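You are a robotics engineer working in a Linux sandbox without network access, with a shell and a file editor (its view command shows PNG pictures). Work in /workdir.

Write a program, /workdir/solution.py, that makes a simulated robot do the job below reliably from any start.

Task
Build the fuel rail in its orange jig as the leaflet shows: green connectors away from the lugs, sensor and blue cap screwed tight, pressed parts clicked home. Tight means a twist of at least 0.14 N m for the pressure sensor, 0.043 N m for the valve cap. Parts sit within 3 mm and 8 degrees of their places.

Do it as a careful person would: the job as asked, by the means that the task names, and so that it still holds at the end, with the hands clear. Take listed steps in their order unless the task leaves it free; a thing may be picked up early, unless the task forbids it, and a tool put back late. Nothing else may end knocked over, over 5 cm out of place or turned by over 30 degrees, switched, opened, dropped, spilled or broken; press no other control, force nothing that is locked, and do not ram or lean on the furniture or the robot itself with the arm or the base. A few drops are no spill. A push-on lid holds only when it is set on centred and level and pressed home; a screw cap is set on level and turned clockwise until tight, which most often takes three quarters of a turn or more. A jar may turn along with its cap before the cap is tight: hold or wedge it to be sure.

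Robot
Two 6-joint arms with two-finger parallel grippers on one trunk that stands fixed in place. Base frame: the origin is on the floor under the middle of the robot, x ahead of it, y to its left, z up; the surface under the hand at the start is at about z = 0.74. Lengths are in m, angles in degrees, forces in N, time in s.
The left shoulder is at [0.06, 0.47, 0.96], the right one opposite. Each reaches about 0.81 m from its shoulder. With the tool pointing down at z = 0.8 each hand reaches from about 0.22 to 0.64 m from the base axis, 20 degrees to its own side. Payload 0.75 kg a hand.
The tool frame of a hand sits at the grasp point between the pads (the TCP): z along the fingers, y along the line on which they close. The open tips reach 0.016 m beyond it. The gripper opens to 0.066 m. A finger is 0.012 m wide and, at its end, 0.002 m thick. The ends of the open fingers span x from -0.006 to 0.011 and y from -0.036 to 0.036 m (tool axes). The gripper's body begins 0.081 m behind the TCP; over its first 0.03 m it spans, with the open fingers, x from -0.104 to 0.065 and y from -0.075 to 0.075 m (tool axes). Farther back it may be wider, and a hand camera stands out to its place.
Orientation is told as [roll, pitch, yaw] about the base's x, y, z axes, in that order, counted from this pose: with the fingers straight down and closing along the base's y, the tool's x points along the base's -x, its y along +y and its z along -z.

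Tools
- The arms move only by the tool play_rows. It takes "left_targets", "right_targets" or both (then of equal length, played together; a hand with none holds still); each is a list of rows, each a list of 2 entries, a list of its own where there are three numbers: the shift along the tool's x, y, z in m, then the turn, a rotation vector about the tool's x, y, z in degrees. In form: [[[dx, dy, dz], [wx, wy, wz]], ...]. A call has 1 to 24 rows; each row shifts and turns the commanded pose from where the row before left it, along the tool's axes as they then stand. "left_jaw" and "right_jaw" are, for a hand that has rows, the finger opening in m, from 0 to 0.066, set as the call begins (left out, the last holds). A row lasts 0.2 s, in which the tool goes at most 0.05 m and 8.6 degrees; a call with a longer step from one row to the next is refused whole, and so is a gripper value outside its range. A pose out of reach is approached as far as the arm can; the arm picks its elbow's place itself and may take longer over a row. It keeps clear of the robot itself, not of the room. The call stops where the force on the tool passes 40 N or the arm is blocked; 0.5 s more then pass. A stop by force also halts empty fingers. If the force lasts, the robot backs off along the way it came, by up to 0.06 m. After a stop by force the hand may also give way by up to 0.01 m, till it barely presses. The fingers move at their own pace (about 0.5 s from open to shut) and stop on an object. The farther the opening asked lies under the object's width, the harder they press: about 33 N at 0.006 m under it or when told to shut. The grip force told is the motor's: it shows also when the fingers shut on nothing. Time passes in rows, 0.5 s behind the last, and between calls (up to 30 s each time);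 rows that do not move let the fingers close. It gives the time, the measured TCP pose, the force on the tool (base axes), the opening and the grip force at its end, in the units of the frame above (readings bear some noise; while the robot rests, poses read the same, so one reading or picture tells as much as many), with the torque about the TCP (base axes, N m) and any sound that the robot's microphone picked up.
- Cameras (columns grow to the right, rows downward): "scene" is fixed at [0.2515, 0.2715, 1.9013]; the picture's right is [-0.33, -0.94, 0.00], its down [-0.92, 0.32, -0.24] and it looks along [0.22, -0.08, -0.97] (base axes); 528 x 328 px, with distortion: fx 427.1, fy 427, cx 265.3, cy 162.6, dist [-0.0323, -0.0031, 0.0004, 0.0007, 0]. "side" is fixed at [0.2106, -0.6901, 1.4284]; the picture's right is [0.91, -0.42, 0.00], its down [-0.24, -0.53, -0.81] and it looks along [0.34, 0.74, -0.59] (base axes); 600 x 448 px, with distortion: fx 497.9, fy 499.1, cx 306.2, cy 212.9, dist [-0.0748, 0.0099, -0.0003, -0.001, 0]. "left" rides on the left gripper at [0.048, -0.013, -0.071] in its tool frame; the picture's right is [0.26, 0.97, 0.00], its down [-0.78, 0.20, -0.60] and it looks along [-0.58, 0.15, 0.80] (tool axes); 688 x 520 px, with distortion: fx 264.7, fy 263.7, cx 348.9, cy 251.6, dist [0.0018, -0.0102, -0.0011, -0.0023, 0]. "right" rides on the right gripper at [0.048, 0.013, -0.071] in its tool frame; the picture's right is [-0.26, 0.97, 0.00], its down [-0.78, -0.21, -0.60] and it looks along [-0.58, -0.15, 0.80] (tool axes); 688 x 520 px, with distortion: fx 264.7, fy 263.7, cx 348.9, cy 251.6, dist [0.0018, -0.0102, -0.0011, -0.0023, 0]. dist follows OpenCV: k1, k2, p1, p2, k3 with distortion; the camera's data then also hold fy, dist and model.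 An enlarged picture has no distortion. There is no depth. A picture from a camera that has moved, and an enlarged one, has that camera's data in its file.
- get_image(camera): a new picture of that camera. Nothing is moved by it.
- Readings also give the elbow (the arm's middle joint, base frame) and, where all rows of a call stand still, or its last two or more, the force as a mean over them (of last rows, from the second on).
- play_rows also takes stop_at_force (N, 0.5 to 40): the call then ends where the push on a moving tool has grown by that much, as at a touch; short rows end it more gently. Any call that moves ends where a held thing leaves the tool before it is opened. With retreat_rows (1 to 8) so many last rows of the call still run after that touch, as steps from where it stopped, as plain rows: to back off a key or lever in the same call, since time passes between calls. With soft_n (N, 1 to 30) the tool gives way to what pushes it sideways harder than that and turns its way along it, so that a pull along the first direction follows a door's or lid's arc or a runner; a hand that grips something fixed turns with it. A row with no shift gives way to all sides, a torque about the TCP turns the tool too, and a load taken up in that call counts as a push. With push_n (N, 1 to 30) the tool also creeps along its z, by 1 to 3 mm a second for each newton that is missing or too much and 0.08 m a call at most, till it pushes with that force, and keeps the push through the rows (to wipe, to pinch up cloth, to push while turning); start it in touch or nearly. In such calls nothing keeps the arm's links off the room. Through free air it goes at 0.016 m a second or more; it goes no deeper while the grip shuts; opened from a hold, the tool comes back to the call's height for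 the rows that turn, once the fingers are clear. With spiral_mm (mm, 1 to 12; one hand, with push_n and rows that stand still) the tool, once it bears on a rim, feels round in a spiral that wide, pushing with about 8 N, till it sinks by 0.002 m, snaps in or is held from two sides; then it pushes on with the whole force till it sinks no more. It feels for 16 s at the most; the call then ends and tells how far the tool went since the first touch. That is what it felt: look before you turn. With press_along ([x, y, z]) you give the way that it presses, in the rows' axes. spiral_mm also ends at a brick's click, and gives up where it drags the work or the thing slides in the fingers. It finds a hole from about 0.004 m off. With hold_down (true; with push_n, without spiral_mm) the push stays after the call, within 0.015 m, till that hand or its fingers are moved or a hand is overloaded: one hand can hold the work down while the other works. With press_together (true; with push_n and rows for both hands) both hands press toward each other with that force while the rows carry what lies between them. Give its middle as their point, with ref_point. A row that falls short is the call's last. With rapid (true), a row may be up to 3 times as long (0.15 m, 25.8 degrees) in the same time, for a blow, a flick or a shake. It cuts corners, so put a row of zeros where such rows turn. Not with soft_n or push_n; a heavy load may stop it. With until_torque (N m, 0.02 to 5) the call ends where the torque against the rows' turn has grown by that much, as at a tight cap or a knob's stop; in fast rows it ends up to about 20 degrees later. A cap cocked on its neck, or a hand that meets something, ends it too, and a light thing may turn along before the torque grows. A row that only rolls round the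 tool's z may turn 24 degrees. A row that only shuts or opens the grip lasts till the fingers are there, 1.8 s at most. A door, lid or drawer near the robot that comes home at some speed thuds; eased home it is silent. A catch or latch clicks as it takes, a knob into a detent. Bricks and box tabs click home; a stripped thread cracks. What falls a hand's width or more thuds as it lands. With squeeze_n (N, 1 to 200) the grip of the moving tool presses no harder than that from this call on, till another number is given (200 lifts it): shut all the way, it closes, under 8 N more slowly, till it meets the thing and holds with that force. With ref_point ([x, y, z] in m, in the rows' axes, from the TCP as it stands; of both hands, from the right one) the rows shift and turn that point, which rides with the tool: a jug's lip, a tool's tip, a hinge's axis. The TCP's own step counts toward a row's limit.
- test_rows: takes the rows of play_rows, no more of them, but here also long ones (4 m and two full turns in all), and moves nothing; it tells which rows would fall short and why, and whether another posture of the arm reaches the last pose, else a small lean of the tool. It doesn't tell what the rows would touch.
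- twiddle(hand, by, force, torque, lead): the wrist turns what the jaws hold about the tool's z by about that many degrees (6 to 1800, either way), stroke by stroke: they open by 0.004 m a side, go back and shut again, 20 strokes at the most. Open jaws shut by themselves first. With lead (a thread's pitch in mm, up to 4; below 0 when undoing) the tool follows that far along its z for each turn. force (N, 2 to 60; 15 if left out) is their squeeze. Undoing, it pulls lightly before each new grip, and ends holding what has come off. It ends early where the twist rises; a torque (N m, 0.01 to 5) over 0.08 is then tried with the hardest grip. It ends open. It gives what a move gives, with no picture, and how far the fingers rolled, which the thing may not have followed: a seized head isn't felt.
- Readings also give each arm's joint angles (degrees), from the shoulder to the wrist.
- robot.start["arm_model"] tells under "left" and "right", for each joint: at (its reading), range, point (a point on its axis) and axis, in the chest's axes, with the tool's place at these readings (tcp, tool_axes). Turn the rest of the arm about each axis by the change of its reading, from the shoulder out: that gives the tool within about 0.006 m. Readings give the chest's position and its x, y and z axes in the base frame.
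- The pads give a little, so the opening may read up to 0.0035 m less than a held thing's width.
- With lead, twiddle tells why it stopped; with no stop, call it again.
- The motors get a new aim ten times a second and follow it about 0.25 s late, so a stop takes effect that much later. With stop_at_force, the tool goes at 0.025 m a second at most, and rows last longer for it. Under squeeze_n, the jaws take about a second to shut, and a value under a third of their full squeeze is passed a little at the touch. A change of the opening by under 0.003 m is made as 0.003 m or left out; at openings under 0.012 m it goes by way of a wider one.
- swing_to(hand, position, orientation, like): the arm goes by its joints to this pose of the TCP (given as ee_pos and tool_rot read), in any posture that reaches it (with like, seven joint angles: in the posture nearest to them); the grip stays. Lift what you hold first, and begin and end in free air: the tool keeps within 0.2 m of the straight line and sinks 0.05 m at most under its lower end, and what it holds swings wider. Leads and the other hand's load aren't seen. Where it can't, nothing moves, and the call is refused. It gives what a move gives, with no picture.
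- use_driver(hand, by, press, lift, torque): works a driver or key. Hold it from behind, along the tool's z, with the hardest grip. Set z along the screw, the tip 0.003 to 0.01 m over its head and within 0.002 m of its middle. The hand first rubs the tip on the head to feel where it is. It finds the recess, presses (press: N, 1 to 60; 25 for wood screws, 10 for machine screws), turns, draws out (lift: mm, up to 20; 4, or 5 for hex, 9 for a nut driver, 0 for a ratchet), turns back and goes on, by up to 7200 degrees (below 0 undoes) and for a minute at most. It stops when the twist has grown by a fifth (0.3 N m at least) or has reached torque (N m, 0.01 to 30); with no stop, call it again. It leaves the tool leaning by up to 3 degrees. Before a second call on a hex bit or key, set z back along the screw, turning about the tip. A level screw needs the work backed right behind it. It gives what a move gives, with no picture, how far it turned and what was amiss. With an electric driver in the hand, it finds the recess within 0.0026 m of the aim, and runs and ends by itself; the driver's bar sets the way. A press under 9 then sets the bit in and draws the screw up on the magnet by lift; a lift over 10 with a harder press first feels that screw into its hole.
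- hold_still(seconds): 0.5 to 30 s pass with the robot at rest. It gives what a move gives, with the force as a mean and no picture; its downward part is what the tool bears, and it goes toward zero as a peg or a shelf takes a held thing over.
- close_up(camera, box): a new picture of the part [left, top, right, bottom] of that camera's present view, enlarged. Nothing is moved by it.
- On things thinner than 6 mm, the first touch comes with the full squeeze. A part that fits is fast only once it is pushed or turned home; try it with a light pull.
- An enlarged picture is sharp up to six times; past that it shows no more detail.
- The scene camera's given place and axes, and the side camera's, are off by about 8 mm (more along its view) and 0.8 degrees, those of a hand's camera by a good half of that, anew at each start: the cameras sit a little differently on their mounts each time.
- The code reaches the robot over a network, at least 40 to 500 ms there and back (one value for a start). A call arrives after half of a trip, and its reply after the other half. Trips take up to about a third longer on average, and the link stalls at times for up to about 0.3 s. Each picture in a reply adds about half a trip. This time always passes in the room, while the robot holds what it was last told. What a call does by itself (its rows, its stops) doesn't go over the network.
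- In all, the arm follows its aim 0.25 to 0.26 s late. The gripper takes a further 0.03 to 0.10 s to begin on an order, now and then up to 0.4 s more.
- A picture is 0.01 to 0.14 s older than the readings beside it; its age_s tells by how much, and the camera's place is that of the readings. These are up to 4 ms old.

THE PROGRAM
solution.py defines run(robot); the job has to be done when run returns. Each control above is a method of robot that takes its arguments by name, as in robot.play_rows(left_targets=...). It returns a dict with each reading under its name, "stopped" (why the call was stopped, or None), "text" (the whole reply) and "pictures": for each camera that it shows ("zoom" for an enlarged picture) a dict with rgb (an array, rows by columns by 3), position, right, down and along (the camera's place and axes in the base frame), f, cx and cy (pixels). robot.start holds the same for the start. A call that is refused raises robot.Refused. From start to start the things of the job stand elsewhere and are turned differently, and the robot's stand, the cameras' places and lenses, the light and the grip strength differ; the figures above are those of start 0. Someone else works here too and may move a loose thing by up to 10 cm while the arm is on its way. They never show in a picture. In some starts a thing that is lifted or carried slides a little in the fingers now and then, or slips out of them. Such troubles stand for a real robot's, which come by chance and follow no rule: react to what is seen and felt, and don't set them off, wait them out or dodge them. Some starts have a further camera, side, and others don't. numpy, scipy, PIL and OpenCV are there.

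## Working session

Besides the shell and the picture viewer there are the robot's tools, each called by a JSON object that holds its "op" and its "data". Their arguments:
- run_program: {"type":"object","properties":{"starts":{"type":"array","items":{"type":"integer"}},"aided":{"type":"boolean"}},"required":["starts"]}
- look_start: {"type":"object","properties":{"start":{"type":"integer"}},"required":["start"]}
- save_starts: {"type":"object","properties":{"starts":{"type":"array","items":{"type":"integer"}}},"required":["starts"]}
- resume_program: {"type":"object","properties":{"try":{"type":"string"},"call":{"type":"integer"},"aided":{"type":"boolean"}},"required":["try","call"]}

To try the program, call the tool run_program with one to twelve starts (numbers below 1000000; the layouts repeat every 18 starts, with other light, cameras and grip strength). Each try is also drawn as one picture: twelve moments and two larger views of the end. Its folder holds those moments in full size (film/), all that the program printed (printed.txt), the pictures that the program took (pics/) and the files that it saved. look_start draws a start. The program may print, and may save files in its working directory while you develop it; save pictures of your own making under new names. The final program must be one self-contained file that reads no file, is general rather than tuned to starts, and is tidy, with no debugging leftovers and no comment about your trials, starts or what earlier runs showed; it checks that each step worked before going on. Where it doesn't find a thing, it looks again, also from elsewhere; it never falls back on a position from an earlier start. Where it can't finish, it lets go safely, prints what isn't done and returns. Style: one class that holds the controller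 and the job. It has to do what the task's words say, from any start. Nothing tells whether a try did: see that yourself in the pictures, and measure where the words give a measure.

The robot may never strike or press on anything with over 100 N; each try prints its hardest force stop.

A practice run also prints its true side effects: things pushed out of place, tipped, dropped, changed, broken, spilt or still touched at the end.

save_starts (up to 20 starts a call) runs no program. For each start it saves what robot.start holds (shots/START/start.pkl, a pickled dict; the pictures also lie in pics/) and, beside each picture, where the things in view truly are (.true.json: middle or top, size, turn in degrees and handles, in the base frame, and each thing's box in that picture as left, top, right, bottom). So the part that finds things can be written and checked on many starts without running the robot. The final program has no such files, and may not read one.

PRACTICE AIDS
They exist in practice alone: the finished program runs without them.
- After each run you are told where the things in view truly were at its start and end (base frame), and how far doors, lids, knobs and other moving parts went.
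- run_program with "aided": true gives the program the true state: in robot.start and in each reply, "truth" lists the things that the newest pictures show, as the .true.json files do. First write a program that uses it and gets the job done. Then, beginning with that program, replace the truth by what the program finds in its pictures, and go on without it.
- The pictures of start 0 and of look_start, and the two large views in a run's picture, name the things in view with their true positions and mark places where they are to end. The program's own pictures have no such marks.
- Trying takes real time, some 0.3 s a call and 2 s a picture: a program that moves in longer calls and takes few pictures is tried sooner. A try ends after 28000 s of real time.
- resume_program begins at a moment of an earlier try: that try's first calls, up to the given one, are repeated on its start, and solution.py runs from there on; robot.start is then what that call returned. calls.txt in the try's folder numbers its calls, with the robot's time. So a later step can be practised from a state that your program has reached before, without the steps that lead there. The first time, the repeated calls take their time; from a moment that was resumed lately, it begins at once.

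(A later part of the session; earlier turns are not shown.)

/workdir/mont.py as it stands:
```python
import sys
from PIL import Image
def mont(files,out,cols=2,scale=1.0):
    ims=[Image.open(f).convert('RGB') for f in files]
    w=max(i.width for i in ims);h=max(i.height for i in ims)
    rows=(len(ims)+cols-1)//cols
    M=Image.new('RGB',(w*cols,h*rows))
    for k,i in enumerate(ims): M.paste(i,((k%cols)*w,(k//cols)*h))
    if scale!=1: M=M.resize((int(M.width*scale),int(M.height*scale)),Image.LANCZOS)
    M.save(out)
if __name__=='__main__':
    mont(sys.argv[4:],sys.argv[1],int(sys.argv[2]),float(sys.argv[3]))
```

```bash
cd /workdir; cat src/f_find.py src/e_setup.py; cat dev/harness.py dev/common.py dev/full.py dev/exp10.py
```

```text
    # ------------------------------------------------------------ finding the parts

    def ground(self, point):
        """The height of what a loose part at this point rests on: the table or the plate of the jig."""
        return 8.0 if abs(point[0]) < 215 and abs(point[1] - 9) < 49 else 0.3

    def map_clutter(self, views):
        """Bars the back of the bench where no view shows it bare; the leaflet there leans away from its foot."""
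        cell, size = 4.0, (215, 400)
        to_base, corner = inverse(self.base @ shift(z=TABLE_HEIGHT)), np.array([140.0, -800.0])
        bare = np.zeros(size[::-1], bool)
        for view in views:
            light, a, b = np.moveaxis(view.tones, -1, 0)
            odd = ((light > 0.25) | (np.hypot(a, b) > 0.25)) & (silhouette(view, self.fixed) == 0)
            seen_from = Record(**{**vars(view), 'pose': to_base @ view.pose})
            odd, shown = plan_view(seen_from, np.float32(odd), 0.0, corner, size, cell)
            odd = cv2.morphologyEx(np.uint8(shown & (odd > 0.5)), cv2.MORPH_CLOSE, square(5)) | ~shown
            bare |= shown & (cv2.morphologyEx(odd, cv2.MORPH_OPEN, square(9)) == 0)
        x = corner[0] + cell * np.arange(size[0])
        barred = np.maximum.accumulate((~bare & (x > to_base[0, 3] + 170)) | (x > 810), axis=1)
        heights = np.uint8(np.minimum(barred * (15 + 2 * cell * np.cumsum(barred, axis=1)), 255))
        heights[:, 0] = 200
        to_map = shift(*-MAP_CORNER) @ inverse(to_base) @ shift(*corner) @ np.diag([cell, cell, 1, 1])
        self.barred = cv2.warpAffine(heights, to_map[:2, [0, 1, 3]], MAP_SIZE[::-1], flags=cv2.INTER_NEAREST,
                                     borderMode=cv2.BORDER_REPLICATE)
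        self.maps = {}

    def in_the_open(self, point):
        column, row = (point[:2] - MAP_CORNER).astype(int)
        return bool(self.on_bench(point)) and self.barred[row, column] == 0

    def guesses(self, kind, view, pixel):
        """The least misfit, and the likeliest poses, of a resting part whose mark is at this pixel."""
        shape, mark = DRAWINGS[kind], MARKS[kind][1]
        slid = []
        for pose in resting_turns(kind):
            lowest, anchor = carried(pose, shape.corners)[:, 2].min(), carried(pose, mark)
            spot = on_level(view, pixel, anchor[2] - lowest)
            spot = on_level(view, pixel, anchor[2] - lowest + self.ground(spot))
            slid.append(slide(view, shape, shift(*(spot - anchor)) @ pose, 6))
        misfits, poses = zip(*sorted(slid, key=lambda guess: guess[0]))
        standing = [pose for pose in poses[3:] if abs(pose[2, 2]) > 0.99 and kind != 'rail']
        return misfits[0] + 0.4 * (1 - showing(view, shape, poses[0])), list(poses[:3]) + standing

    def recognise(self, kind, view, guesses, views):
        """The best fit, in all the views, that grows from guesses made in one of them."""
        shape, best, blockers = DRAWINGS[kind], Record(merit=0.0), self.fixed + self.blockers()
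        for guess in guesses:
            doubt = self.rest_doubt(guess, 3)
            pose = refine([view], shape, guess, doubt, (3, 2, 1.5), self.fixed).pose
            others = [other for other in views if showing(other, shape, pose) > 0.2]
            fit = refine(others, shape, pose, doubt, (4, 3, 2, 1.5, 1, 1), self.fixed, guess)
            share, count = agreement(others, shape, fit.pose, blockers)
            fit.merit = share * min(1, 0.55 + 0.3 * count) - 0.01 * fit.stray
            best = max(best, fit, key=lambda option: option.merit)
        return best

    @staticmethod
    def rest_doubt(pose, height):
        """How far a resting part may be from a guess: one that stands is level, one that lies may lean."""
        standing = abs(pose[2, 2]) > 0.99
        doubt = scatter((3, 3, 0.3), (0.3, 0.3, 5)) if standing else scatter((3, 3, height), 7)
        to_part = adjoint(frame(pose[:3, :3].T, 0))
        return to_part @ doubt @ to_part.T

    def candidates(self, kind, views):
        """The patches in the views that may be a part of this kind, the best first."""
        paint, _, least, _ = MARKS[kind]
        found, screened = [], []
        for view in views:
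            size = min(np.linalg.norm(on_level(view, PICTURE / 2, 10.0) - view.pose[:3, 3]) / view.focal, 2.0)
            found += [Record(view=view, pixel=pixel, spot=on_level(view, pixel, 12.0), size=min(area / least, 4))
                      for pixel, area in patches(view, paint, self.blockers(), size) if least < area < 12 * least]
        for patch in sorted(found, key=lambda option: -option.size * self.rng.uniform(1, 1.1)):
            near = [other.misfit for other in screened if np.linalg.norm(other.spot - patch.spot) < 15]
            if len(near) < 3 and min(near, default=1) > 0.3 and len(screened) < 100 and self.in_the_open(patch.spot):
                patch.misfit, patch.guesses = self.guesses(kind, patch.view, patch.pixel)
                screened.append(patch)
        return sorted([patch for patch in screened if patch.misfit < 0.8], key=lambda option: option.misfit)

    def find_parts(self, views):
        """Gives the parts whose places aren't known the best fits in these views."""
        def take(fit, least):
            if lost and fit.merit > least:
                middle = carried(fit.pose, DRAWINGS[kind].middle)
                if all(np.linalg.norm(carried(pose, shape.middle) - middle) > 8 for shape, pose in self.blockers()):
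                    lost.pop().pose = fit.pose

        for view in views:
            view.distances = edge_distances(view.tones)
        for kind in MARKS:
            lost, fits = [part for part in self.parts if part.kind == kind and part.pose is None], []
            for patch in self.candidates(kind, views) if lost else []:
                column, row = np.int32(patch.pixel)
                if lost and len(fits) < 16 and not silhouette(patch.view, self.blockers())[row, column]:
                    fits.append(self.recognise(kind, patch.view, patch.guesses, views))
                    take(fits[-1], SURE)
            for doubtful in sorted(fits, key=lambda option: -option.merit):
                take(doubtful, LIKELY)

    def scan(self, around=None, reach=2000.0):
        """Views that show the bench, or the part of it round a point, twice over."""
        grid = np.meshgrid(np.arange(240, 790, 20), np.arange(-670, 680, 20), TABLE_HEIGHT)
        cells = carried(self.base, np.stack(grid, -1).reshape(-1, 3))
        wanted = 2.0 * (np.linalg.norm(cells - (0 if around is None else around), axis=1) < reach)
        nearest = np.argmin([np.linalg.norm(cells - self.shoulder(arm), axis=1) for arm in self.arms], axis=0)
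        views = []
        for k, arm in enumerate(self.arms):
            for _ in range(8):
                own = np.flatnonzero((nearest == k) & (wanted > 0))
                if (wanted[own] ** 2).sum() < min(60, reach / 5) or arm.held:
                    break
                lean, heading, yaw = self.rng.uniform((0, -np.pi, -np.pi), (35 * DEG, np.pi, np.pi), (500, 3)).T
                turns = turn('z', heading) @ turn('x', lean) @ turn('z', yaw) @ frame(FINGERS_DOWN, 0)
                poses = self.facing(arm, cells[self.rng.choice(own, 500)], 340, turns, -0.25)
                q, usable = self.joints(arm, poses)
                usable &= (self.headroom(poses, self.riders(arm), 30) > 30) & (abs(q[:, 3]) < 90 * DEG)
                cameras = poses[usable] @ arm.camera
                sight = cells - cameras[:, None, :3, 3]
                pixels = project(self.lenses[arm.name], sight @ cameras[:, :3, :3])
                shown = (abs(pixels - (344, 128)) < (325, 112)).all(-1) & (unit(sight)[..., 2] < -0.72)
                gains = shown @ (wanted ** 2 * np.where(nearest == k, 1, 0.5)) / (4 + abs(q[usable] - arm.q).max(1))
                self.travel(arm, poses[usable][gains.argmax()])
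                wanted = np.maximum(wanted - shown[gains.argmax()], 0)
                views += [self.picture(arm, zoom=1.8, middle=(x, 0)) for x in (0, PICTURE[0])]
        return views

    def survey(self, around=None, reach=2000.0):
        views = self.scan(around, reach)
        for view in views:
            self.sight_jig(view)
        if not self.blockers() and around is None:
            self.map_clutter(views)
        self.find_parts(views)

    def look_for(self, part):
        """Searches the bench round the place where a part has gone missing."""
        spot, part.pose = carried(part.pose, part.drawing.middle) * (1, 1, 0), None
        for reach in (60 + part.drawing.radius, 160 + part.drawing.radius):
            if part.pose is None:
                self.survey(spot, reach)

    def follow(self, view, shape, pose, doubt, blockers):
        """The fit of a drawing that is expected near a pose; it is searched for more widely if it isn't there."""
        view.distances = edge_distances(view.tones)
        best, scale = Record(merit=-1.0), view.focal / np.linalg.norm(carried(pose, shape.middle) - view.pose[:3, 3])
        for spread in (0, 2, 12):
            start = search(view, shape, pose, doubt * spread, self.rng, blockers) if spread else pose
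            fit = refine([view], shape, start, doubt * max(spread / 2, 1), (0.8 * scale, 0.5 * scale, 3, 2, 1.5, 1.5),
                         blockers, pose)
            fit.merit = agreement([view], shape, fit.pose, blockers)[0] - 0.003 * spread
            best = max(best, fit, key=lambda option: option.merit)
            if best.merit > 0.62:
                break
        return best

    def framing(self, part, pose, margin):
        """Points that frame a part, or the middle of a long one, with a margin."""
        corners = part.drawing.corners
        low, high = np.maximum(corners.min(0), -80) - margin, np.minimum(corners.max(0), 80) + margin
        return carried(pose, block(*np.c_[low, high].ravel()))

    def examine(self, arm, part):
        """Mends a resting part's pose from a close view; tells whether it was there."""
        view = self.picture(arm, self.framing(part, part.pose, 8), 3)
        fit = self.follow(view, part.drawing, part.pose, self.rest_doubt(part.pose, 0.8),
                          self.fixed + self.blockers(part))
        if fit.merit > LIKELY:
            part.pose = fit.pose
        return fit.merit > LIKELY

    @staticmethod
    def grip_doubt(part, adrift):
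        """How far a held part may be from where it is thought to be, in a hand whose own place is this uncertain."""
        to_middle = adjoint(shift(*-part.drawing.middle) @ inverse(part.in_hand) @ shift(PAD_X, 0, BITES[0][0]))
        return to_middle @ (scatter((0.6, 0.3, 1.0), (1.5, 4.0, 2.0)) + scatter(adrift, 0)) @ to_middle.T

    def examine_held(self, arm, view):
        """Mends the pose of the part in the hand; tells whether it was seen."""
        part, tool = arm.held, view.pose @ inverse(arm.camera)
        fit = self.follow(view, part.drawing, tool @ part.in_hand, self.grip_doubt(part, 0.0), [])
        if fit.merit > LIKELY:
            part.in_hand = inverse(tool) @ fit.pose
        return fit.merit > LIKELY

    # ------------------------------------------------------------ getting ready

    def find_jig(self, arm):
        """Looks along the bench for the jig, and makes its frame that of the work."""
        for x, y, yaw in ((450, 0, 0), (450, 150, 0), (400, -100, 30), (520, 100, -30), (350, 300, 0)):
            turned_hand = self.base @ turn('z', yaw * DEG) @ turn('y', -8 * DEG) @ frame(FINGERS_DOWN, 0)
            spot = carried(self.base, (x, -y * arm.side, TABLE_HEIGHT))
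            pose = self.facing(arm, spot, 330, turned_hand)
            self.travel(arm, pose)
            view = self.picture(arm)
            guess = jig_guess(view)
            if guess.score < 0.2:
                continue
            before, self.base = self.base, inverse(guess.pose) @ self.base
            if not self.fixed:
                if self.sight_jig(view, scatter((12, 12, 10), (3, 3, 2.5))):
                    self.fixed = [(FIXTURE, np.eye(4))]
                    return True
            else:
                view.pose = inverse(guess.pose) @ view.pose
                found = self.sight_jig(view, scatter((12, 12, 10), (3, 3, 2.5)))
                if found:
                    self.base = before
                    self.calibrate(arm, 4)
                    return True
            self.base = before
        return False

    def study_jig(self, arm, count):
        """Looks at the jig from the poses that teach most about the arm's errors."""
        for _ in range(2 * count):
            if len(arm.sightings) >= count:
                break
            yaw, heading = self.rng.uniform(-np.pi, np.pi, (2, 300))
            turns = turn('z', heading) @ turn('x', self.rng.uniform(0, 45, 300) * DEG) @ turn('z', yaw)
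            spots = np.c_[self.rng.uniform(-230, 230, 300), np.zeros((300, 2))]
            poses = self.facing(arm, spots, 230, turns @ frame(FINGERS_DOWN, 0))
            q, reached = self.joints(arm, poses)
            reached &= (self.headroom(poses, self.riders(arm), 40) > 60) & (abs(q[:, 3]) < 100 * DEG)
            gains = []
            for option in q[reached][:50]:
                slopes = self.camera_slopes(arm, option)[1]
                gain = np.linalg.slogdet(slopes @ arm.doubt @ slopes.T + POSE_NOISE)[1]
                gains.append(gain - 0.5 * abs(option - arm.q).max())
            self.travel(arm, poses[reached][np.argmax(gains)])
            self.sight_jig(self.picture(arm))

    def get_ready(self):
        self.lenses = {name: Record(focal=shot['f'], centre=np.array([shot['cx'], shot['cy']]))
                       for name, shot in self.reading['pictures'].items()}
        for arm in self.arms:
            self.anchor(arm)
        for arm in self.arms:
            self.travel(arm, self.base @ frame(FINGERS_DOWN, (330, -330 * arm.side, TABLE_HEIGHT + 230)))
            self.find_camera(arm)
            self.grip(arm, OPEN)
            if not self.find_jig(arm):
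                return False
            behind = carried(self.base, block(inverse(self.base)[0, 3] + 170, 1300, -900, 900, 0, 1))
            fill(self.barred, behind[:, :2] - MAP_CORNER, 255)
            self.maps = {}
            self.study_jig(arm, 8)
        return True


# ---------------------------------------------------------------- development harness
import pickle, time, os, traceback, sys
np.set_printoptions(precision=2, suppress=True, linewidth=200)
cv2.setNumThreads(1)
LOG = open('log.txt', 'a')


def note(*a):
    print(*a, file=LOG, flush=True)


class Tap:
    def __init__(self, robot):
        self.inner, self.start, self.Refused, self.n = robot, robot.start, robot.Refused, 0
        self.file = open('tape.pkl', 'wb')
        self.truth = robot.start.get('truth')
        self.clock = 0
        pickle.dump(('start', {}, robot.start), self.file)

    def __getattr__(self, name):
        def go(**k):
            r = getattr(self.inner, name)(**k)
            self.n += 1
            self.clock = r.get('clock', self.clock)
            self.truth = r.get('truth', self.truth)
            slim = dict(r)
            slim['pictures'] = {c: {**p, 'rgb': cv2.imencode('.png', p['rgb'], [cv2.IMWRITE_PNG_COMPRESSION, 1])[1]} for c, p in (r.get('pictures') or {}).items()}
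            pickle.dump((name, k, slim), self.file)
            self.file.flush()
            odd = [l for l in r['text'].split('\n') if not l.startswith(('left', 'right', 'chest', 'clock', 'stops so far'))]
            if name != 'close_up' and odd:
                note('   #%d %s:' % (self.n, name), ' | '.join(odd)[:400])
            return r
        return go


def overlay(view, things, name, gain=1.0):
    t = view.tones
    l = t[..., 0] + np.log(136)
    b = l - 2 * t[..., 2] / 3
    g = l + t[..., 2] / 3 - t[..., 1] / 2
    im = np.clip((np.exp(np.dstack([b, g, g + t[..., 1]])) - 8) * gain, 0, 255).astype(np.uint8).copy()
    cv2.drawContours(im, cv2.findContours(view.masked.copy(), cv2.RETR_LIST, cv2.CHAIN_APPROX_NONE)[0], -1, (255, 0, 255), 1)
    for shape, pose in things:
        rows = edges(view, shape, pose)
        if len(rows):
            px, across, _ = trace(view, rows, pose)
            for p, a in zip(px, across[:, ::-1] * [1.5, -1.5]):
                cv2.line(im, tuple(((p - a) * 16).astype(int)), tuple(((p + a) * 16).astype(int)), (255, 255, 0), 1, cv2.LINE_AA, 4)
    if name:
        cv2.imwrite(name, im)
    return im


class Dev(FuelRailJob):
    def __init__(self, robot):
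        super().__init__(robot if type(robot).__name__ != 'Robot' else Tap(robot))

    def say(self, *a):
        note('#%d t=%.0f cpu=%.0f' % (self.robot.n, self.robot.clock, time.process_time()), *a)

    def checkpoint(self, tag=''):
        state = {k: v for k, v in self.__dict__.items() if k not in ('robot', 'maps', 'barred', 'reading', 'stop_after') and not callable(v)}
        state['barred'] = cv2.imencode('.png', self.barred)[1]
        pickle.dump(state, open('state%04d.pkl' % self.robot.n, 'wb'))
        self.say('checkpoint', tag)

    @classmethod
    def restore(cls, robot, path):
        self = cls.__new__(cls)
        self.__dict__.update(pickle.load(open(path, 'rb')))
        self.robot, self.maps, self.reading = robot if type(robot).__name__ != 'Robot' else Tap(robot), {}, robot.start
        self.robot.n = int(path[-8:-4])
        self.barred = cv2.imdecode(self.barred, 0)
        for part in self.parts:
            part.drawing = DRAWINGS[part.kind]
            part.weight = WEIGHTS.get(part.kind, 0.2)
        self.fixed = [(FIXTURE, np.eye(4))]
        old, self.steps, self.clicked = getattr(self, 'steps', []), leaflet(), False
        fitted = [p for p in self.parts if getattr(p, 'fitted', False)]
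        for s, o in zip(self.steps, old):
            s.done, s.part = o.done, getattr(o, "part", None)
            if s.done and s.part is None:
                s.part = next(p for p in fitted if p.kind == s.kind and not any(t.part is p for t in self.steps))
        return self

    def find_camera(self, arm):
        s = super().find_camera(arm)
        d = difference(arm.told_camera, arm.camera)
        self.say('camera', arm.name, '%.2f' % s, arm.camera[:3, 3] - arm.told_camera[:3, 3], d[3:] / DEG)
        return s

    def sight_jig(self, view, doubt=None):
        before = self.pose(view.arm, view.q) @ view.arm.camera
        ok = super().sight_jig(view, doubt)
        d = difference(before @ inverse(view.arm.camera), view.pose @ inverse(view.arm.camera))
        self.say('jig', view.arm.name, ok, d[:3], d[3:] / DEG)
        return ok


def run(robot):
    try:
        trial(robot)
    except Exception:
        note(traceback.format_exc())
        print('EXCEPTION', traceback.format_exc()[-300:])


def legacy(robot, S):
    """A job restored from the old survey checkpoints."""
    import glob
    job = Dev.restore(robot, sorted(glob.glob('/workdir/runs/013_start%d/state*.pkl' % S))[-1])
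    views, _ = pickle.load(open('/workdir/runs/013_start%d/survey.pkl' % S, 'rb'))
    for v in views:
        v.tones = v.tones.astype(np.float32)
    job.map_clutter(views)
    job.parts = [Record(kind=k, drawing=DRAWINGS[k], pose=p, last=None, weight=WEIGHTS.get(k, 0.2), fitted=False)
                 for k, p in pickle.load(open('/workdir/tmp/parts%d.pkl' % S, 'rb'))]
    return job


import resource, fcntl, select, ctypes


def r1(v):
    return np.round(v, 1)


class X(Dev):
    shots = 0
    trail = []
    stop_after = None

    def follow(self, view, shape, pose, doubt, blockers):
        fit = super().follow(view, shape, pose, doubt, blockers)
        d = difference(pose, fit.pose)
        self.shots += 1
        name = 'f%04d_%d.jpg' % (self.robot.n, self.shots)
        overlay(view, [(shape, fit.pose)], name)
        kind = next((k for k, s in DRAWINGS.items() if s is shape), 'jig')
        self.say('  follow', kind, name, 'merit %.2f' % fit.merit, r1(carried(fit.pose, shape.middle) - carried(pose, shape.middle)), r1(pose[:3, :3] @ d[3:] / DEG))
        return fit

    def sight_jig(self, view, doubt=None):
        return FuelRailJob.sight_jig(self, view, doubt)

    def survey(self, around=None, reach=2000.0):
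        self.say('survey', around, reach)
        lock = None
        while lock is None and around is None:
            for k in range(3):
                f = open('/tmp/survey%d.lock' % k, 'w')
                try:
                    fcntl.flock(f, fcntl.LOCK_EX | fcntl.LOCK_NB)
                    lock = f
                    break
                except OSError:
                    f.close()
            else:
                select.select([], [], [], 2)
        super().survey(around, reach)
        ctypes.CDLL('libc.so.6').malloc_trim(0)
        if lock:
            lock.close()
        if around is None:
            self.checkpoint('survey')

    def scan(self, around=None, reach=2000.0):
        views = super().scan(around, reach)
        self.say('views', len(views))
        return views

    def take(self, part, fitting):
        self.say('take', part.kind, r1(part.pose[:3, 3]), 'tilt %.0f' % (slant(part.pose) / DEG))
        return super().take(part, fitting)

    def close_on(self, arm, part, grasp, pose):
        r = super().close_on(arm, part, grasp, pose)
        g = grasps_of(part.kind)
        self.say('  close_on', arm.name, 'w %.1f end %d lean %.0f' % (g.widths[grasp], g.ends[grasp], g.leans[grasp] / DEG), 'open %.1f' % arm.opening, 'FAILED' if r is None else r1((r - g.poses[grasp])[[0, 2], 3]), 'q', (arm.q / DEG).round())
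        return r

    def put_down(self, arm, fitting):
        part = arm.held
        r = super().put_down(arm, fitting)
        self.say('put down', r, None if part.pose is None else r1(part.pose[:3, 3]))
        return r

    def hand_over(self, giver, meeting):
        self.say('meeting cost %.1f fitting %.1f' % (meeting.cost, meeting.fitting))
        super().hand_over(giver, meeting)
        self.say('handed', [a.held is not None for a in self.arms], [round(a.opening, 1) for a in self.arms])

    def set_aside(self, part):
        self.say('SET ASIDE', part.kind)
        super().set_aside(part)

    def look_for(self, part):
        self.say('LOST', part.kind)
        super().look_for(part)

    def bear(self, arm, goal, point, force):
        if not self.trail:
            self.trail.append('at %s' % r1(self.miss(arm, goal, point)))
        super().bear(arm, goal, point, force)
        self.trail.append('%d:%.1f' % (force, self.miss(arm, goal, point)[2]))

    def push(self, arm, goal, point, depth, most):
        self.trail = []
        h = super().push(arm, goal, point, depth, most)
        self.say('  push', arm.name, ' '.join(self.trail), 'CLICK' if self.clicked else 'no click', r1(self.miss(arm, goal, point)), 'open %.1f' % arm.opening, 'q', (arm.q / DEG).round())
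        return h

    def lower(self, arm, seat):
        super().lower(arm, seat)
        self.say('  lowered', r1((self.pose(arm) @ arm.held.in_hand - seat)[:3, 3]), 'tilt %.1f' % (slant(self.pose(arm) @ arm.held.in_hand) / DEG), 'q', (arm.q / DEG).round())

    def plan_release(self, step):
        s = super().plan_release(step)
        if s:
            self.say('  short', s)
        return s

    def stroke(self, arm, pose, start, end, push=0.0):
        t = super().stroke(arm, pose, start, end, push)
        self.trail.append('%.2f' % t)
        self.last_stroke = r1((self.pose(arm) @ arm.held.in_hand - pose)[:3, 3])
        return t

    def screw(self, arm, step, seat, height):
        self.trail = []
        self.say('  range', r1(np.array(self.spin_range(arm, seat)) / DEG))
        ok = super().screw(arm, step, seat, height)
        self.say('  screw', ok, ' '.join(self.trail), self.last_stroke)
        return ok

    def inspect(self, arm, step):
        o = super().inspect(arm, step)
        self.say('  inspect', None if o is None else (r1(o[:3]), r1(o[3:] / DEG)))
        return o

    def perform(self, step):
        if step.done:
            return True
        self.say('STEP', step.kind, step.seat[:2, 3])
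        ok = super().perform(step)
        self.checkpoint('%s %s' % (step.kind, 'DONE' if ok else 'FAILED'))
        return ok and step.kind != self.stop_after

    def drive(self, arm, path, exact=False):
        q0 = arm.q.copy()
        ok = super().drive(arm, path, exact)
        with open('drives.pkl', 'ab') as f:
            pickle.dump((arm.side, arm.held.weight if arm.held else 0, ok, exact, q0, np.array(path[-3:]), arm.bias.copy(), arm.q.copy(), self.robot.n), f)
        return ok


def resumed(robot, path, stop_after=None):
    job = X.restore(robot, path)
    job.stop_after = stop_after
    job.get_ready = lambda: True
    for arm in job.arms:
        job.read(arm)
    return job


def trial(robot):
    X(robot).run()


def trial(robot):
    job = resumed(robot, '/workdir/runs/033_start0/state0800.pkl', 'nozzle cap')
    step = job.steps[11]
    arm = job.arms[0]
    part = arm.held
    seat = job.pose(arm) @ part.in_hand
    seat = shift(*seat[:2, 3], step.seat[2, 3]) @ turn('z', np.arctan2(seat[1, 0], seat[0, 0]))
    job.grip(arm, 28)
    job.move(arm, shift(z=8) @ seat @ inverse(part.in_hand), 3, True)
    job.move(arm, seat @ inverse(part.in_hand), 3, True)
    job.grip(arm, 0, squeeze_n=200)
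    job.push(arm, seat @ inverse(arm.held.in_hand), arm.held.in_hand[:3, 3], step.depth, 22)
    job.grip(arm, 0, squeeze_n=4)
    job.move(arm, shift(z=10) @ seat @ inverse(part.in_hand), 2, True)
    v = job.picture(arm, carried(job.pose(arm), (PAD_X, 0, 11)), 3)
    overlay(v, [], 'pulled.jpg')
    job.say(arm.opening, job.miss(arm, seat @ inverse(part.in_hand), part.in_hand[:3, 3]))
    job.grip(arm, 30)
    job.move(arm, shift(z=60) @ job.pose(arm), 10)
    overlay(job.picture(arm, seat[:3, 3], 4), [], 'left.jpg')
    arm.held = None
    job.grip(arm, 66)
    spot = carried(job.base, (790, 60, 790))
    lean, heading, yaw = job.rng.uniform((20 * DEG, -np.pi, -np.pi), (70 * DEG, np.pi, np.pi), (3000, 3)).T
    turns = turn('z', heading) @ turn('x', lean) @ turn('z', yaw) @ frame(FINGERS_DOWN, 0)
    poses = job.facing(arm, spot, 230, turns, -0.35)
    q, ok = job.joints(arm, poses)
    ok &= job.headroom(poses, job.riders(arm), 20) > 15
    sight = unit(spot - (poses @ arm.camera)[:, :3, 3])
    cost = np.where(ok, strain(q) * 0.1 + np.linalg.norm(sight - (0, 0.7, -0.7), axis=1), np.inf)
    job.travel(arm, poses[cost.argmin()])
    overlay(job.picture(arm), [], 'wide.jpg')
    for i, x in enumerate((-80, -40, 0, 40)):
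        overlay(job.picture(arm, spot + (x, 0, 0), 5), [], 'leaf%d.jpg' % i)
```

```bash
cd /workdir; sed -n '/STEP bush \[93/,$p' runs/036_start0/log.txt | cut -c1-230; echo ------; sed -n '/STEP bush \[93/,$p' runs/036_start3/log.txt | cut -c1-230
```

```text
#446 t=1011 cpu=71 STEP bush [93. 26.]
#446 t=1011 cpu=72   short 22
#446 t=1011 cpu=72 take bush [394.6  96.2   9. ] tilt 91
#449 t=1022 cpu=72   follow bush f0449_40.jpg merit 0.81 [-0.9 -0.   0.3] [ 1.  -0.1 -0.2]
#452 t=1029 cpu=72   close_on right w 9.8 end 1 lean 100 open 8.3 [ 0.2 -0.4] q [18. 53. 64. -0. 56. 17.]
#453 t=1031 cpu=73 meeting cost 14.7 fitting 12.1
#457 t=1042 cpu=73   follow bush f0457_41.jpg merit 0.63 [-0.8  1.7  2. ] [-1.3 -0.1 -0.6]
#460 t=1048 cpu=73   close_on left w 17.8 end 0 lean -30 open 16.6 [ 0.4 -0.5] q [ 32.  57.  48.  50. 109. 111.]
#462 t=1052 cpu=73 handed [True, False] [16.6, 18.6]
#467 t=1071 cpu=73   follow bush f0467_42.jpg merit 0.82 [-0.1 -0.5  0.2] [ 0.9 -0.6  0.1]
#467 t=1071 cpu=73   follow rail f0467_43.jpg merit 0.00 [-0.2 -0.4 -0. ] [ 0.  -0.  -0.1]
#472 t=1080 cpu=74   lowered [-0.1  0.3 26.4] tilt 0.2 q [  51.   56.   49.  -23.   52. -138.]
#476 t=1087 cpu=74   follow rail f0476_44.jpg merit 0.78 [-0.3 -0.4  0. ] [ 0.1 -0.  -0.1]
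#476 t=1087 cpu=74   follow bush f0476_45.jpg merit 0.02 [0.3 0.4 0.2] [-3.   2.2 -0.1]
#476 t=1087 cpu=74   inspect None
#476 t=1087 cpu=74 LOST bush
#476 t=1087 cpu=74 survey [93. 26.  0.] 73.76017805117361
#482 t=1094 cpu=74 views 4
#482 t=1094 cpu=77 surveyed; missing ['bush'] rss 472 128
#482 t=1094 cpu=77 survey [93. 26.  0.] 173.76017805117363
#492 t=1116 cpu=78 views 6
#492 t=1116 cpu=79 surveyed; missing [] rss 472 128
#492 t=1116 cpu=80 checkpoint bush FAILED
------
#503 t=991 cpu=85 STEP bush [93. 26.]
#503 t=991 cpu=86 take bush [108.6 103.4   9.2] tilt 91
#505 t=996 cpu=86   follow bush f0505_43.jpg merit 0.78 [ -7.8 -17.5   0.9] [-0.8 -0.5  4.5]
#508 t=1001 cpu=87   close_on right w 9.8 end 1 lean -90 open 8.3 [0.5 0.6] q [ 24.  51.  68.   2.  63. -41.]
#511 t=1011 cpu=91   follow bush f0511_44.jpg merit 0.85 [ 0.7  0.2 -0.3] [-0.  -0.3  1.2]
#515 t=1018 cpu=91 put down True [-133.7 -114.4    9.2]
#515 t=1018 cpu=91 take bush [-133.7 -114.4    9.2] tilt 90
#519 t=1030 cpu=91   follow bush f0519_45.jpg merit 0.84 [-1.5 -1.   0.2] [ 0.1 -0.  -0.5]
#522 t=1035 cpu=91   close_on left w 9.8 end 1 lean 90 open 8.6 [1.1 1.7] q [ 60.  58.  52.  -0.  72. -26.]
#523 t=1036 cpu=92 meeting cost 2.9 fitting 1.2
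#527 t=1045 cpu=92   follow bush f0527_46.jpg merit 0.37 [ 3.8  0.9 -5.1] [-5.3  9.8  1.4]
#528 t=1047 cpu=92 handed [True, False] [8.6, 46.4]
#528 t=1047 cpu=92 meeting cost 2.9 fitting 1.2
#533 t=1059 cpu=93   follow bush f0533_47.jpg merit 0.44 [ 3.9  2.5 -4.7] [-8.6 15.9  4.8]
#534 t=1061 cpu=93 handed [True, False] [8.6, 46.4]
#534 t=1061 cpu=93 meeting cost 2.9 fitting 1.2
#539 t=1073 cpu=93   follow bush f0539_48.jpg merit 0.45 [ 4.   1.8 -5.4] [-10.8  14.1  -0.1]
#540 t=1075 cpu=93 handed [True, False] [8.6, 46.4]
#540 t=1075 cpu=94 meeting cost 2.9 fitting 1.2
#545 t=1087 cpu=94   follow bush f0545_49.jpg merit 0.45 [ 2.6  2.3 -6.7] [ 0.8 -3.3  3.3]
#548 t=1092 cpu=94   close_on right w 17.8 end 0 lean 0 open 16.6 [0.2 0.9] q [31. 44. 64. 41. 86. 69.]
#550 t=1096 cpu=94 handed [False, True] [18.7, 16.6]
#553 t=1105 cpu=95   follow bush f0553_50.jpg merit 0.18 [-0.   0.6  0.2] [ 1.5 -0.1 -0. ]
#555 t=1108 cpu=95   follow bush f0555_51.jpg merit 0.18 [-0.1  0.2  0.3] [ 0.1 -0.2 -0. ]
#557 t=1111 cpu=95   follow bush f0557_52.jpg merit 0.21 [0.  0.4 0.4] [ 1.  -0.1 -0. ]
#559 t=1113 cpu=95   follow bush f0559_53.jpg merit 0.34 [0.6 0.6 3.8] [19.5  1.3 -0.1]
#561 t=1116 cpu=96   follow bush f0561_54.jpg merit 0.29 [0.  0.6 0.4] [ 1.7 -0.5 -0. ]
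#563 t=1118 cpu=96   follow bush f0563_55.jpg merit 0.22 [-0.1  0.5  0.3] [ 2.1  0.1 -0. ]
#565 t=1121 cpu=96   follow bush f0565_56.jpg merit 0.23 [-0.   0.9  0. ] [ 3.6 -0.2 -0. ]
#565 t=1121 cpu=96 checkpoint bush FAILED
#567 t=1133 cpu=104   follow bush f0567_57.jpg merit 0.31 [-0.1 -1.2  2.3] [-13.   -1.5  -0. ]
#571 t=1140 cpu=104 put down True [182.5 109.7   0.3]
```

```bash
cd /workdir; python3 mont.py tmp/m.png 3 0.75 runs/036_start0/f0467_42.jpg runs/036_start0/f0476_45.jpg runs/036_start3/f0527_46.jpg runs/036_start3/f0545_49.jpg runs/036_start3/f0553_50.jpg runs/036_start3/f0559_53.jpg; grep -h "STEP bush \[93" -A16 runs/036_start{1,2,5}/log.txt | cut -c1-200
```

```text
#511 t=1071 cpu=95 STEP bush [93. 26.]
#511 t=1071 cpu=96 take bush [234.5 -88.6   8.9] tilt 89
#514 t=1082 cpu=97   follow bush f0514_49.jpg merit 0.84 [-0.3  0.1  0.2] [-0.9  0.3  0.5]
#517 t=1088 cpu=97   close_on right w 17.8 end 0 lean 90 open 16.3 [-2.  -1.3] q [ 18.  30. 111.   2.  39.  42.]
#520 t=1096 cpu=100   follow bush f0520_50.jpg merit 0.83 [-0.1 -0.2  0.6] [-0.1  0.  -0.1]
#524 t=1102 cpu=100 put down True [ -11.  -196.5    9.2]
#524 t=1102 cpu=100 take bush [ -11.  -196.5    9.2] tilt 90
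#528 t=1115 cpu=100   follow bush f0528_51.jpg merit 0.81 [ 0.7 -0.8  0.2] [0.2 0.1 0. ]
#531 t=1121 cpu=100   close_on left w 9.8 end 1 lean 100 open 8.4 [1.2 1.2] q [63. 55. 61.  8. 47. 36.]
#532 t=1123 cpu=101 meeting cost 3.0 fitting 0.9
#536 t=1133 cpu=101   follow bush f0536_52.jpg merit 0.64 [ 0.2  0.6 -0.5] [-0.7  0.7  0.3]
#539 t=1138 cpu=101   close_on right w 17.8 end 0 lean 0 open 16.5 [ 0.6 -0.3] q [  30.   50.   65.   61.   83. -123.]
#541 t=1144 cpu=101 handed [False, True] [18.2, 16.5]
#545 t=1156 cpu=101   follow bush f0545_53.jpg merit 0.47 [-0.  -0.2 -0. ] [-0.2  0.  -0. ]
#545 t=1156 cpu=101   follow rail f0545_54.jpg merit 0.74 [ 0.3 -0.1  0.2] [-0.  -0.   0.1]
   #558 play_rows: heard: snap
#559 t=1176 cpu=102   push right at [ 0.5 -0.5 10.3] 3:6.8 3:6.9 5:1.6 5:1.3 7:0.9 9:0.8 12:0.9 15:0.8 18:0.5 21:0.5 24:-0.5 CLICK [ 0.4 -0.4 -0.5] open 16.3 q [30. 51. 59. -1. 71. 27.]
--
#459 t=984 cpu=91 STEP bush [93. 26.]
#459 t=984 cpu=92 take bush [352.6  49.7   9.5] tilt 92
#462 t=994 cpu=92   follow bush f0462_45.jpg merit 0.84 [-0.2 -0.3  0.2] [ 0.9  1.5 -0.3]
#465 t=1000 cpu=92   close_on right w 17.8 end 0 lean 90 open 16.5 [-0.5 -0.2] q [  9.  38.  94.   3.  46. -47.]
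#468 t=1010 cpu=95   follow bush f0468_46.jpg merit 0.84 [-0.1 -0.   0.4] [-0.1 -0.2  0. ]
#472 t=1016 cpu=95 put down True [ -35.  -101.3    9.2]
#472 t=1016 cpu=95 take bush [ -35.  -101.3    9.2] tilt 90
#477 t=1030 cpu=96   follow bush f0477_47.jpg merit 0.80 [-0.3 -2.2  0.1] [ 0.4 -0.   0.1]
#480 t=1036 cpu=96   close_on left w 9.8 end 1 lean -90 open 8.5 [1.4 1.7] q [ 60.  59.  50.  -2.  71. -45.]
#481 t=1038 cpu=96 meeting cost 2.3 fitting 0.6
#486 t=1052 cpu=96   follow bush f0486_48.jpg merit 0.65 [ 0.  -0.1  1.6] [-0.8 -3.9 -1.6]
#489 t=1057 cpu=96   close_on right w 17.8 end 0 lean 0 open 16.6 [-1.3 -0.8] q [ 65.  26.  92. -21.  33.  26.]
#491 t=1062 cpu=96 handed [False, True] [18.4, 16.6]
#494 t=1070 cpu=97   follow bush f0494_49.jpg merit 0.57 [0.  0.2 1.1] [-0.4 -0.7  0. ]
#494 t=1070 cpu=97   follow rail f0494_50.jpg merit 0.80 [-0.  -0.1  0.1] [-0. -0. -0.]
   #508 play_rows: heard: snap
#509 t=1090 cpu=97   push right at [-1.   0.3  9.3] 3:4.9 3:1.3 3:0.1 3:0.0 5:-0.1 7:-0.0 9:-0.3 12:-0.3 15:-0.2 18:-0.4 21:-0.6 24:-1.6 CLICK [ 0.2  0.4 -1. ] open 16.5 q [36. 46. 71.  4. 61. 38.]
--
#410 t=814 cpu=71 STEP bush [93. 26.]
#410 t=814 cpu=72   short 24
#410 t=814 cpu=72 take bush [201.5 -78.7   9. ] tilt 89
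#413 t=825 cpu=72   follow bush f0413_40.jpg merit 0.83 [-0.5  0.3  0.5] [0.3 0.7 0.9]
#416 t=830 cpu=73   close_on right w 9.8 end 1 lean -80 open 8.1 [-0.3 -0. ] q [ 43.  44.  83.   6.  47. -20.]
#417 t=832 cpu=73 meeting cost 12.1 fitting 10.8
#421 t=843 cpu=73   follow bush f0421_41.jpg merit 0.71 [ 0.7 -2.   1.9] [0.1 0.5 0.5]
#424 t=848 cpu=73   close_on left w 17.8 end 0 lean 30 open 16.3 [ 0.4 -2.1] q [ 63.  21. 103. -18.  25. -70.]
#426 t=851 cpu=73 handed [True, False] [16.3, 19.1]
#429 t=860 cpu=74   follow bush f0429_42.jpg merit 0.62 [-0.2 -0.4  0.5] [-0.4  0.1  0. ]
#429 t=860 cpu=74   follow rail f0429_43.jpg merit 0.80 [0.5 0.1 0.2] [ 0. -0. -0.]
#431 t=864 cpu=74   lowered [-0.3 -0.1 25.6] tilt 0.2 q [ 48.  54.  54. -13.  44.  21.]
#435 t=870 cpu=74   follow rail f0435_44.jpg merit 0.79 [0.4 0.1 0.3] [ 0.  -0.  -0.1]
#435 t=870 cpu=74   follow bush f0435_45.jpg merit 0.84 [-0.  -0.5 -0.7] [ 3.6 -0.4 -0.3]
#435 t=870 cpu=74   inspect (array([0.1, 0.2, 1.3]), array([ 3.6, -0. ]))
   #445 play_rows: heard: snap
#446 t=885 cpu=74   push left at [-0.2 -1.5  0.8] 3:0.9 5:0.5 7:0.4 9:0.4 12:0.2 15:-0.8 CLICK [ 0.2 -0.6 -0.4] open 66.0 q [ 48.  56.  53.  -1.  46. -21.]
```

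View /workdir/tmp/m.png

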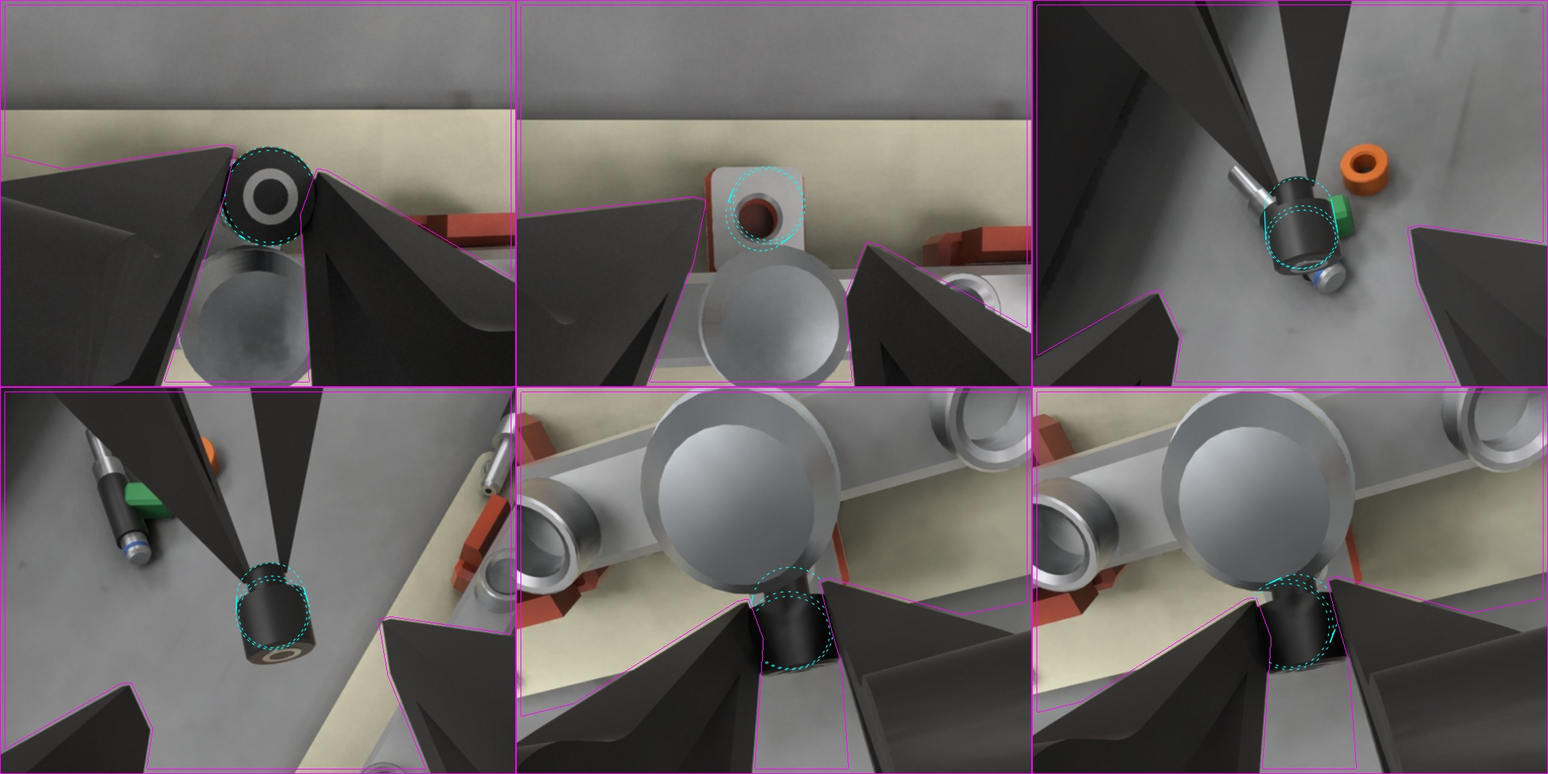

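```bash
cd /workdir; cat src/a_base.py; cat tmp/t1.py | head -40; cat tmp/ed.py
```

```text
"""Builds the fuel rail in its jig.

The hand cameras do all the seeing: drawings of the parts are fitted to the edges in their pictures.
The jig serves as the gauge that both arms are calibrated against, and as the frame of the work:
x runs along the rail to the inlet, y towards the lugs, z up from the table.
Lengths are in mm, angles in radians unless named as degrees; a pose is a 4 x 4 matrix.
"""
from contextlib import contextmanager, suppress
from functools import cache
from itertools import product
from types import SimpleNamespace as Record

import cv2
import numpy as np
from scipy.spatial import ConvexHull
from scipy.spatial.transform import Rotation

DEG = np.pi / 180


# ---------------------------------------------------------------- poses

def unit(v):
    return v / np.maximum(np.linalg.norm(v, axis=-1, keepdims=True), 1e-12)


def shift(x=0.0, y=0.0, z=0.0):
    """A pure translation, or a stack of them."""
    offset = np.stack(np.broadcast_arrays(x, y, z), -1)
    pose = np.broadcast_to(np.eye(4), offset.shape[:-1] + (4, 4)).copy()
    pose[..., :3, 3] = offset
    return pose


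def turn(axis, angle):
    """A rotation about axis 'x', 'y' or 'z', or a stack of them."""
    i, j = {'x': (1, 2), 'y': (2, 0), 'z': (0, 1)}[axis]
    pose = np.broadcast_to(np.eye(4), np.shape(angle) + (4, 4)).copy()
    pose[..., i, i] = pose[..., j, j] = np.cos(angle)
    pose[..., j, i] = np.sin(angle)
    pose[..., i, j] = -pose[..., j, i]
    return pose


def frame(rotation, position):
    pose = np.eye(4)
    pose[:3, :3], pose[:3, 3] = rotation, position
    return pose


def inverse(pose):
    return np.linalg.inv(pose)


def nudge(step):
    """The pose that a shift and a rotation vector (six numbers) stand for."""
    return frame(Rotation.from_rotvec(step[3:]).as_matrix(), step[:3])


def difference(a, b):
    """The shift and rotation vector that lead from pose a to pose b, in the axes of a."""
    step = inverse(a) @ b
    return np.r_[step[:3, 3], Rotation.from_matrix(step[:3, :3]).as_rotvec()]


def carried(pose, points):
    return np.asarray(points) @ pose[:3, :3].T + pose[:3, 3]


def adjoint(pose):
    """Takes a small motion given in the frame `pose` to the frame that `pose` is given in."""
    rotation = pose[:3, :3]
    return np.block([[rotation, np.cross(pose[:3, 3], rotation.T).T], [np.zeros((3, 3)), rotation]])


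def scatter(lengths, degrees):
    """The covariance of a pose with these standard deviations along and about its axes."""
    return np.diag(np.r_[np.broadcast_to(lengths, 3), np.broadcast_to(degrees, 3) * DEG] ** 2)


def slant(pose):
    """The angle between the z axis of a pose and the vertical."""
    return np.arccos(np.clip(pose[..., 2, 2], -1, 1))


SPINS = turn('z', np.arange(24) * 15 * DEG)


# ---------------------------------------------------------------- the arm

SIDES = {'left': -1.0, 'right': 1.0}
TABLE_HEIGHT = 740.0
UPPER_ARM, FOREARM, HAND = np.array([60.0, 0.0, 300.0]), 300.0, 199.7
CRANK = np.arctan2(UPPER_ARM[0], UPPER_ARM[2])
LEAST_BEND = 26 * DEG
JOINT_LIMITS = np.array([[-150, -60, 33, -150, 12, -168], [150, 67, 150, 150, 122, 168]]) * DEG
JOINT_STIFFNESS = np.array([150, 260, 380, 58, 130, 10]) * 1000.0
SHOULDER_LIFTS = 8.9
FINGERS_DOWN = np.diag([-1.0, 1.0, -1.0])


def links(side, q):
    """The frames of the six joints and of the tool, seen from the shoulder."""
    waist = turn('z', side * q[0])
    shoulder = waist @ turn('y', q[1])
    elbow = shoulder @ shift(*UPPER_ARM) @ turn('y', q[2])
    forearm = elbow @ shift(z=FOREARM) @ turn('z', side * q[3])
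    wrist = forearm @ turn('y', q[4])
    flange = wrist @ turn('z', side * q[5])
    return np.array([waist, shoulder, elbow, forearm, wrist, flange, flange @ shift(z=HAND)])


def joint_axes(side, frames):
    return frames[np.arange(6), :3, [2, 1, 1, 2, 1, 2]] * np.array([side, 1, 1, side, 1, side])[:, None]


def jacobian(side, frames, point):
    """How a point that rides with the tool moves and turns with each joint."""
    axes = joint_axes(side, frames)
    return np.vstack([np.cross(axes, point - frames[:6, :3, 3]).T, axes.T])


def weight_torques(side, q):
    """The torque, in N m, that the arm's own weight puts on each joint."""
    frames = links(side, q)
    axes, torques = joint_axes(side, frames), np.zeros(6)
    for link, mass, centre in ((1, 0.8, (42, 0, 210)), (2, 0.7, (0, 0, 150)), (5, 0.6, (-15, 0, 80))):
        levers = carried(frames[link], centre) - frames[:link + 1, :3, 3]
        torques[:link + 1] += (axes[:link + 1] * np.cross(levers, [0, 0, -0.00981 * mass])).sum(1)
    return torques


def shoulder_load(q, weight):
    """The torque, in N m, on the shoulder from the arm's own weight and from one in the hand."""
    _, shoulder, elbow, forearm, wrist, _ = np.moveaxis(q, -1, 0)
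    dip = shoulder + elbow
    hand = np.cos(wrist) * np.sin(dip) + np.sin(wrist) * np.cos(forearm) * np.cos(dip)
    return ((5.58 + 0.306 * weight) * np.sin(shoulder + CRANK) + (2.8 + 0.3 * weight) * np.sin(dip) +
            (0.47 + 0.21 * weight) * hand)


def joints_for(side, poses):
    """Joint angles for tool poses seen from the shoulder, and whether the arm is long enough."""
    wrist = poses[..., :3, 3] - HAND * poses[..., :3, 2]
    radius, upper = np.hypot(wrist[..., 0], wrist[..., 1]), np.linalg.norm(UPPER_ARM)
    cosine = (radius ** 2 + wrist[..., 2] ** 2 - upper ** 2 - FOREARM ** 2) / (2 * upper * FOREARM)
    bend = np.arccos(np.clip(cosine, -1, np.cos(LEAST_BEND)))
    rise = np.arctan2(radius, wrist[..., 2]) - np.arctan2(FOREARM * np.sin(bend), upper + FOREARM * np.cos(bend))
    heading = np.arctan2(wrist[..., 1], wrist[..., 0])
    rest = turn('y', -rise - bend) @ turn('z', -heading) @ poses
    q = [side * heading, rise - CRANK, bend + CRANK, side * np.arctan2(rest[..., 1, 2], rest[..., 0, 2]),
         slant(rest), side * np.arctan2(rest[..., 2, 1], -rest[..., 2, 0])]
    return np.stack(q, -1), cosine <= np.cos(LEAST_BEND)


def strain(q):
    """How near to its limits an arm is; with the elbow stretched, friction also reads as a large force."""
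    _, _, elbow, forearm, wrist, roll = np.moveaxis(q / DEG, -1, 0)
    return (np.maximum(56 - elbow, 0) / 12) ** 2 + (forearm / 100) ** 2 + (roll / 160) ** 6 + \
        (np.maximum(abs(wrist - 68) - 38, 0) / 17) ** 2
import sys; sys.path.insert(0,'/workdir/dev')
import os; os.chdir('/tmp')
src=open('/workdir/dev/job.py').read()+open('/workdir/dev/harness.py').read()+open('/workdir/dev/common.py').read()
exec(src)
class R: 
    n=0; clock=0; Refused=Exception
def offline(path, tape=None):
    r=R(); f=open(os.path.dirname(path)+'/tape.pkl','rb'); r.start=pickle.load(f)[2]
    job=X.restore(r,path); return job
def sub(path, old, new):
    path='/workdir/'+path
    s=open(path).read()
    assert s.count(old)==1,(path,old,s.count(old))
    open(path,'w').write(s.replace(old,new))
def between(path, a, b, new):
    path='/workdir/'+path
    s=open(path).read()
    i=s.index(a); j=s.index(b,i+1) if b else len(s)
    open(path,'w').write(s[:i]+new+s[j:])
```

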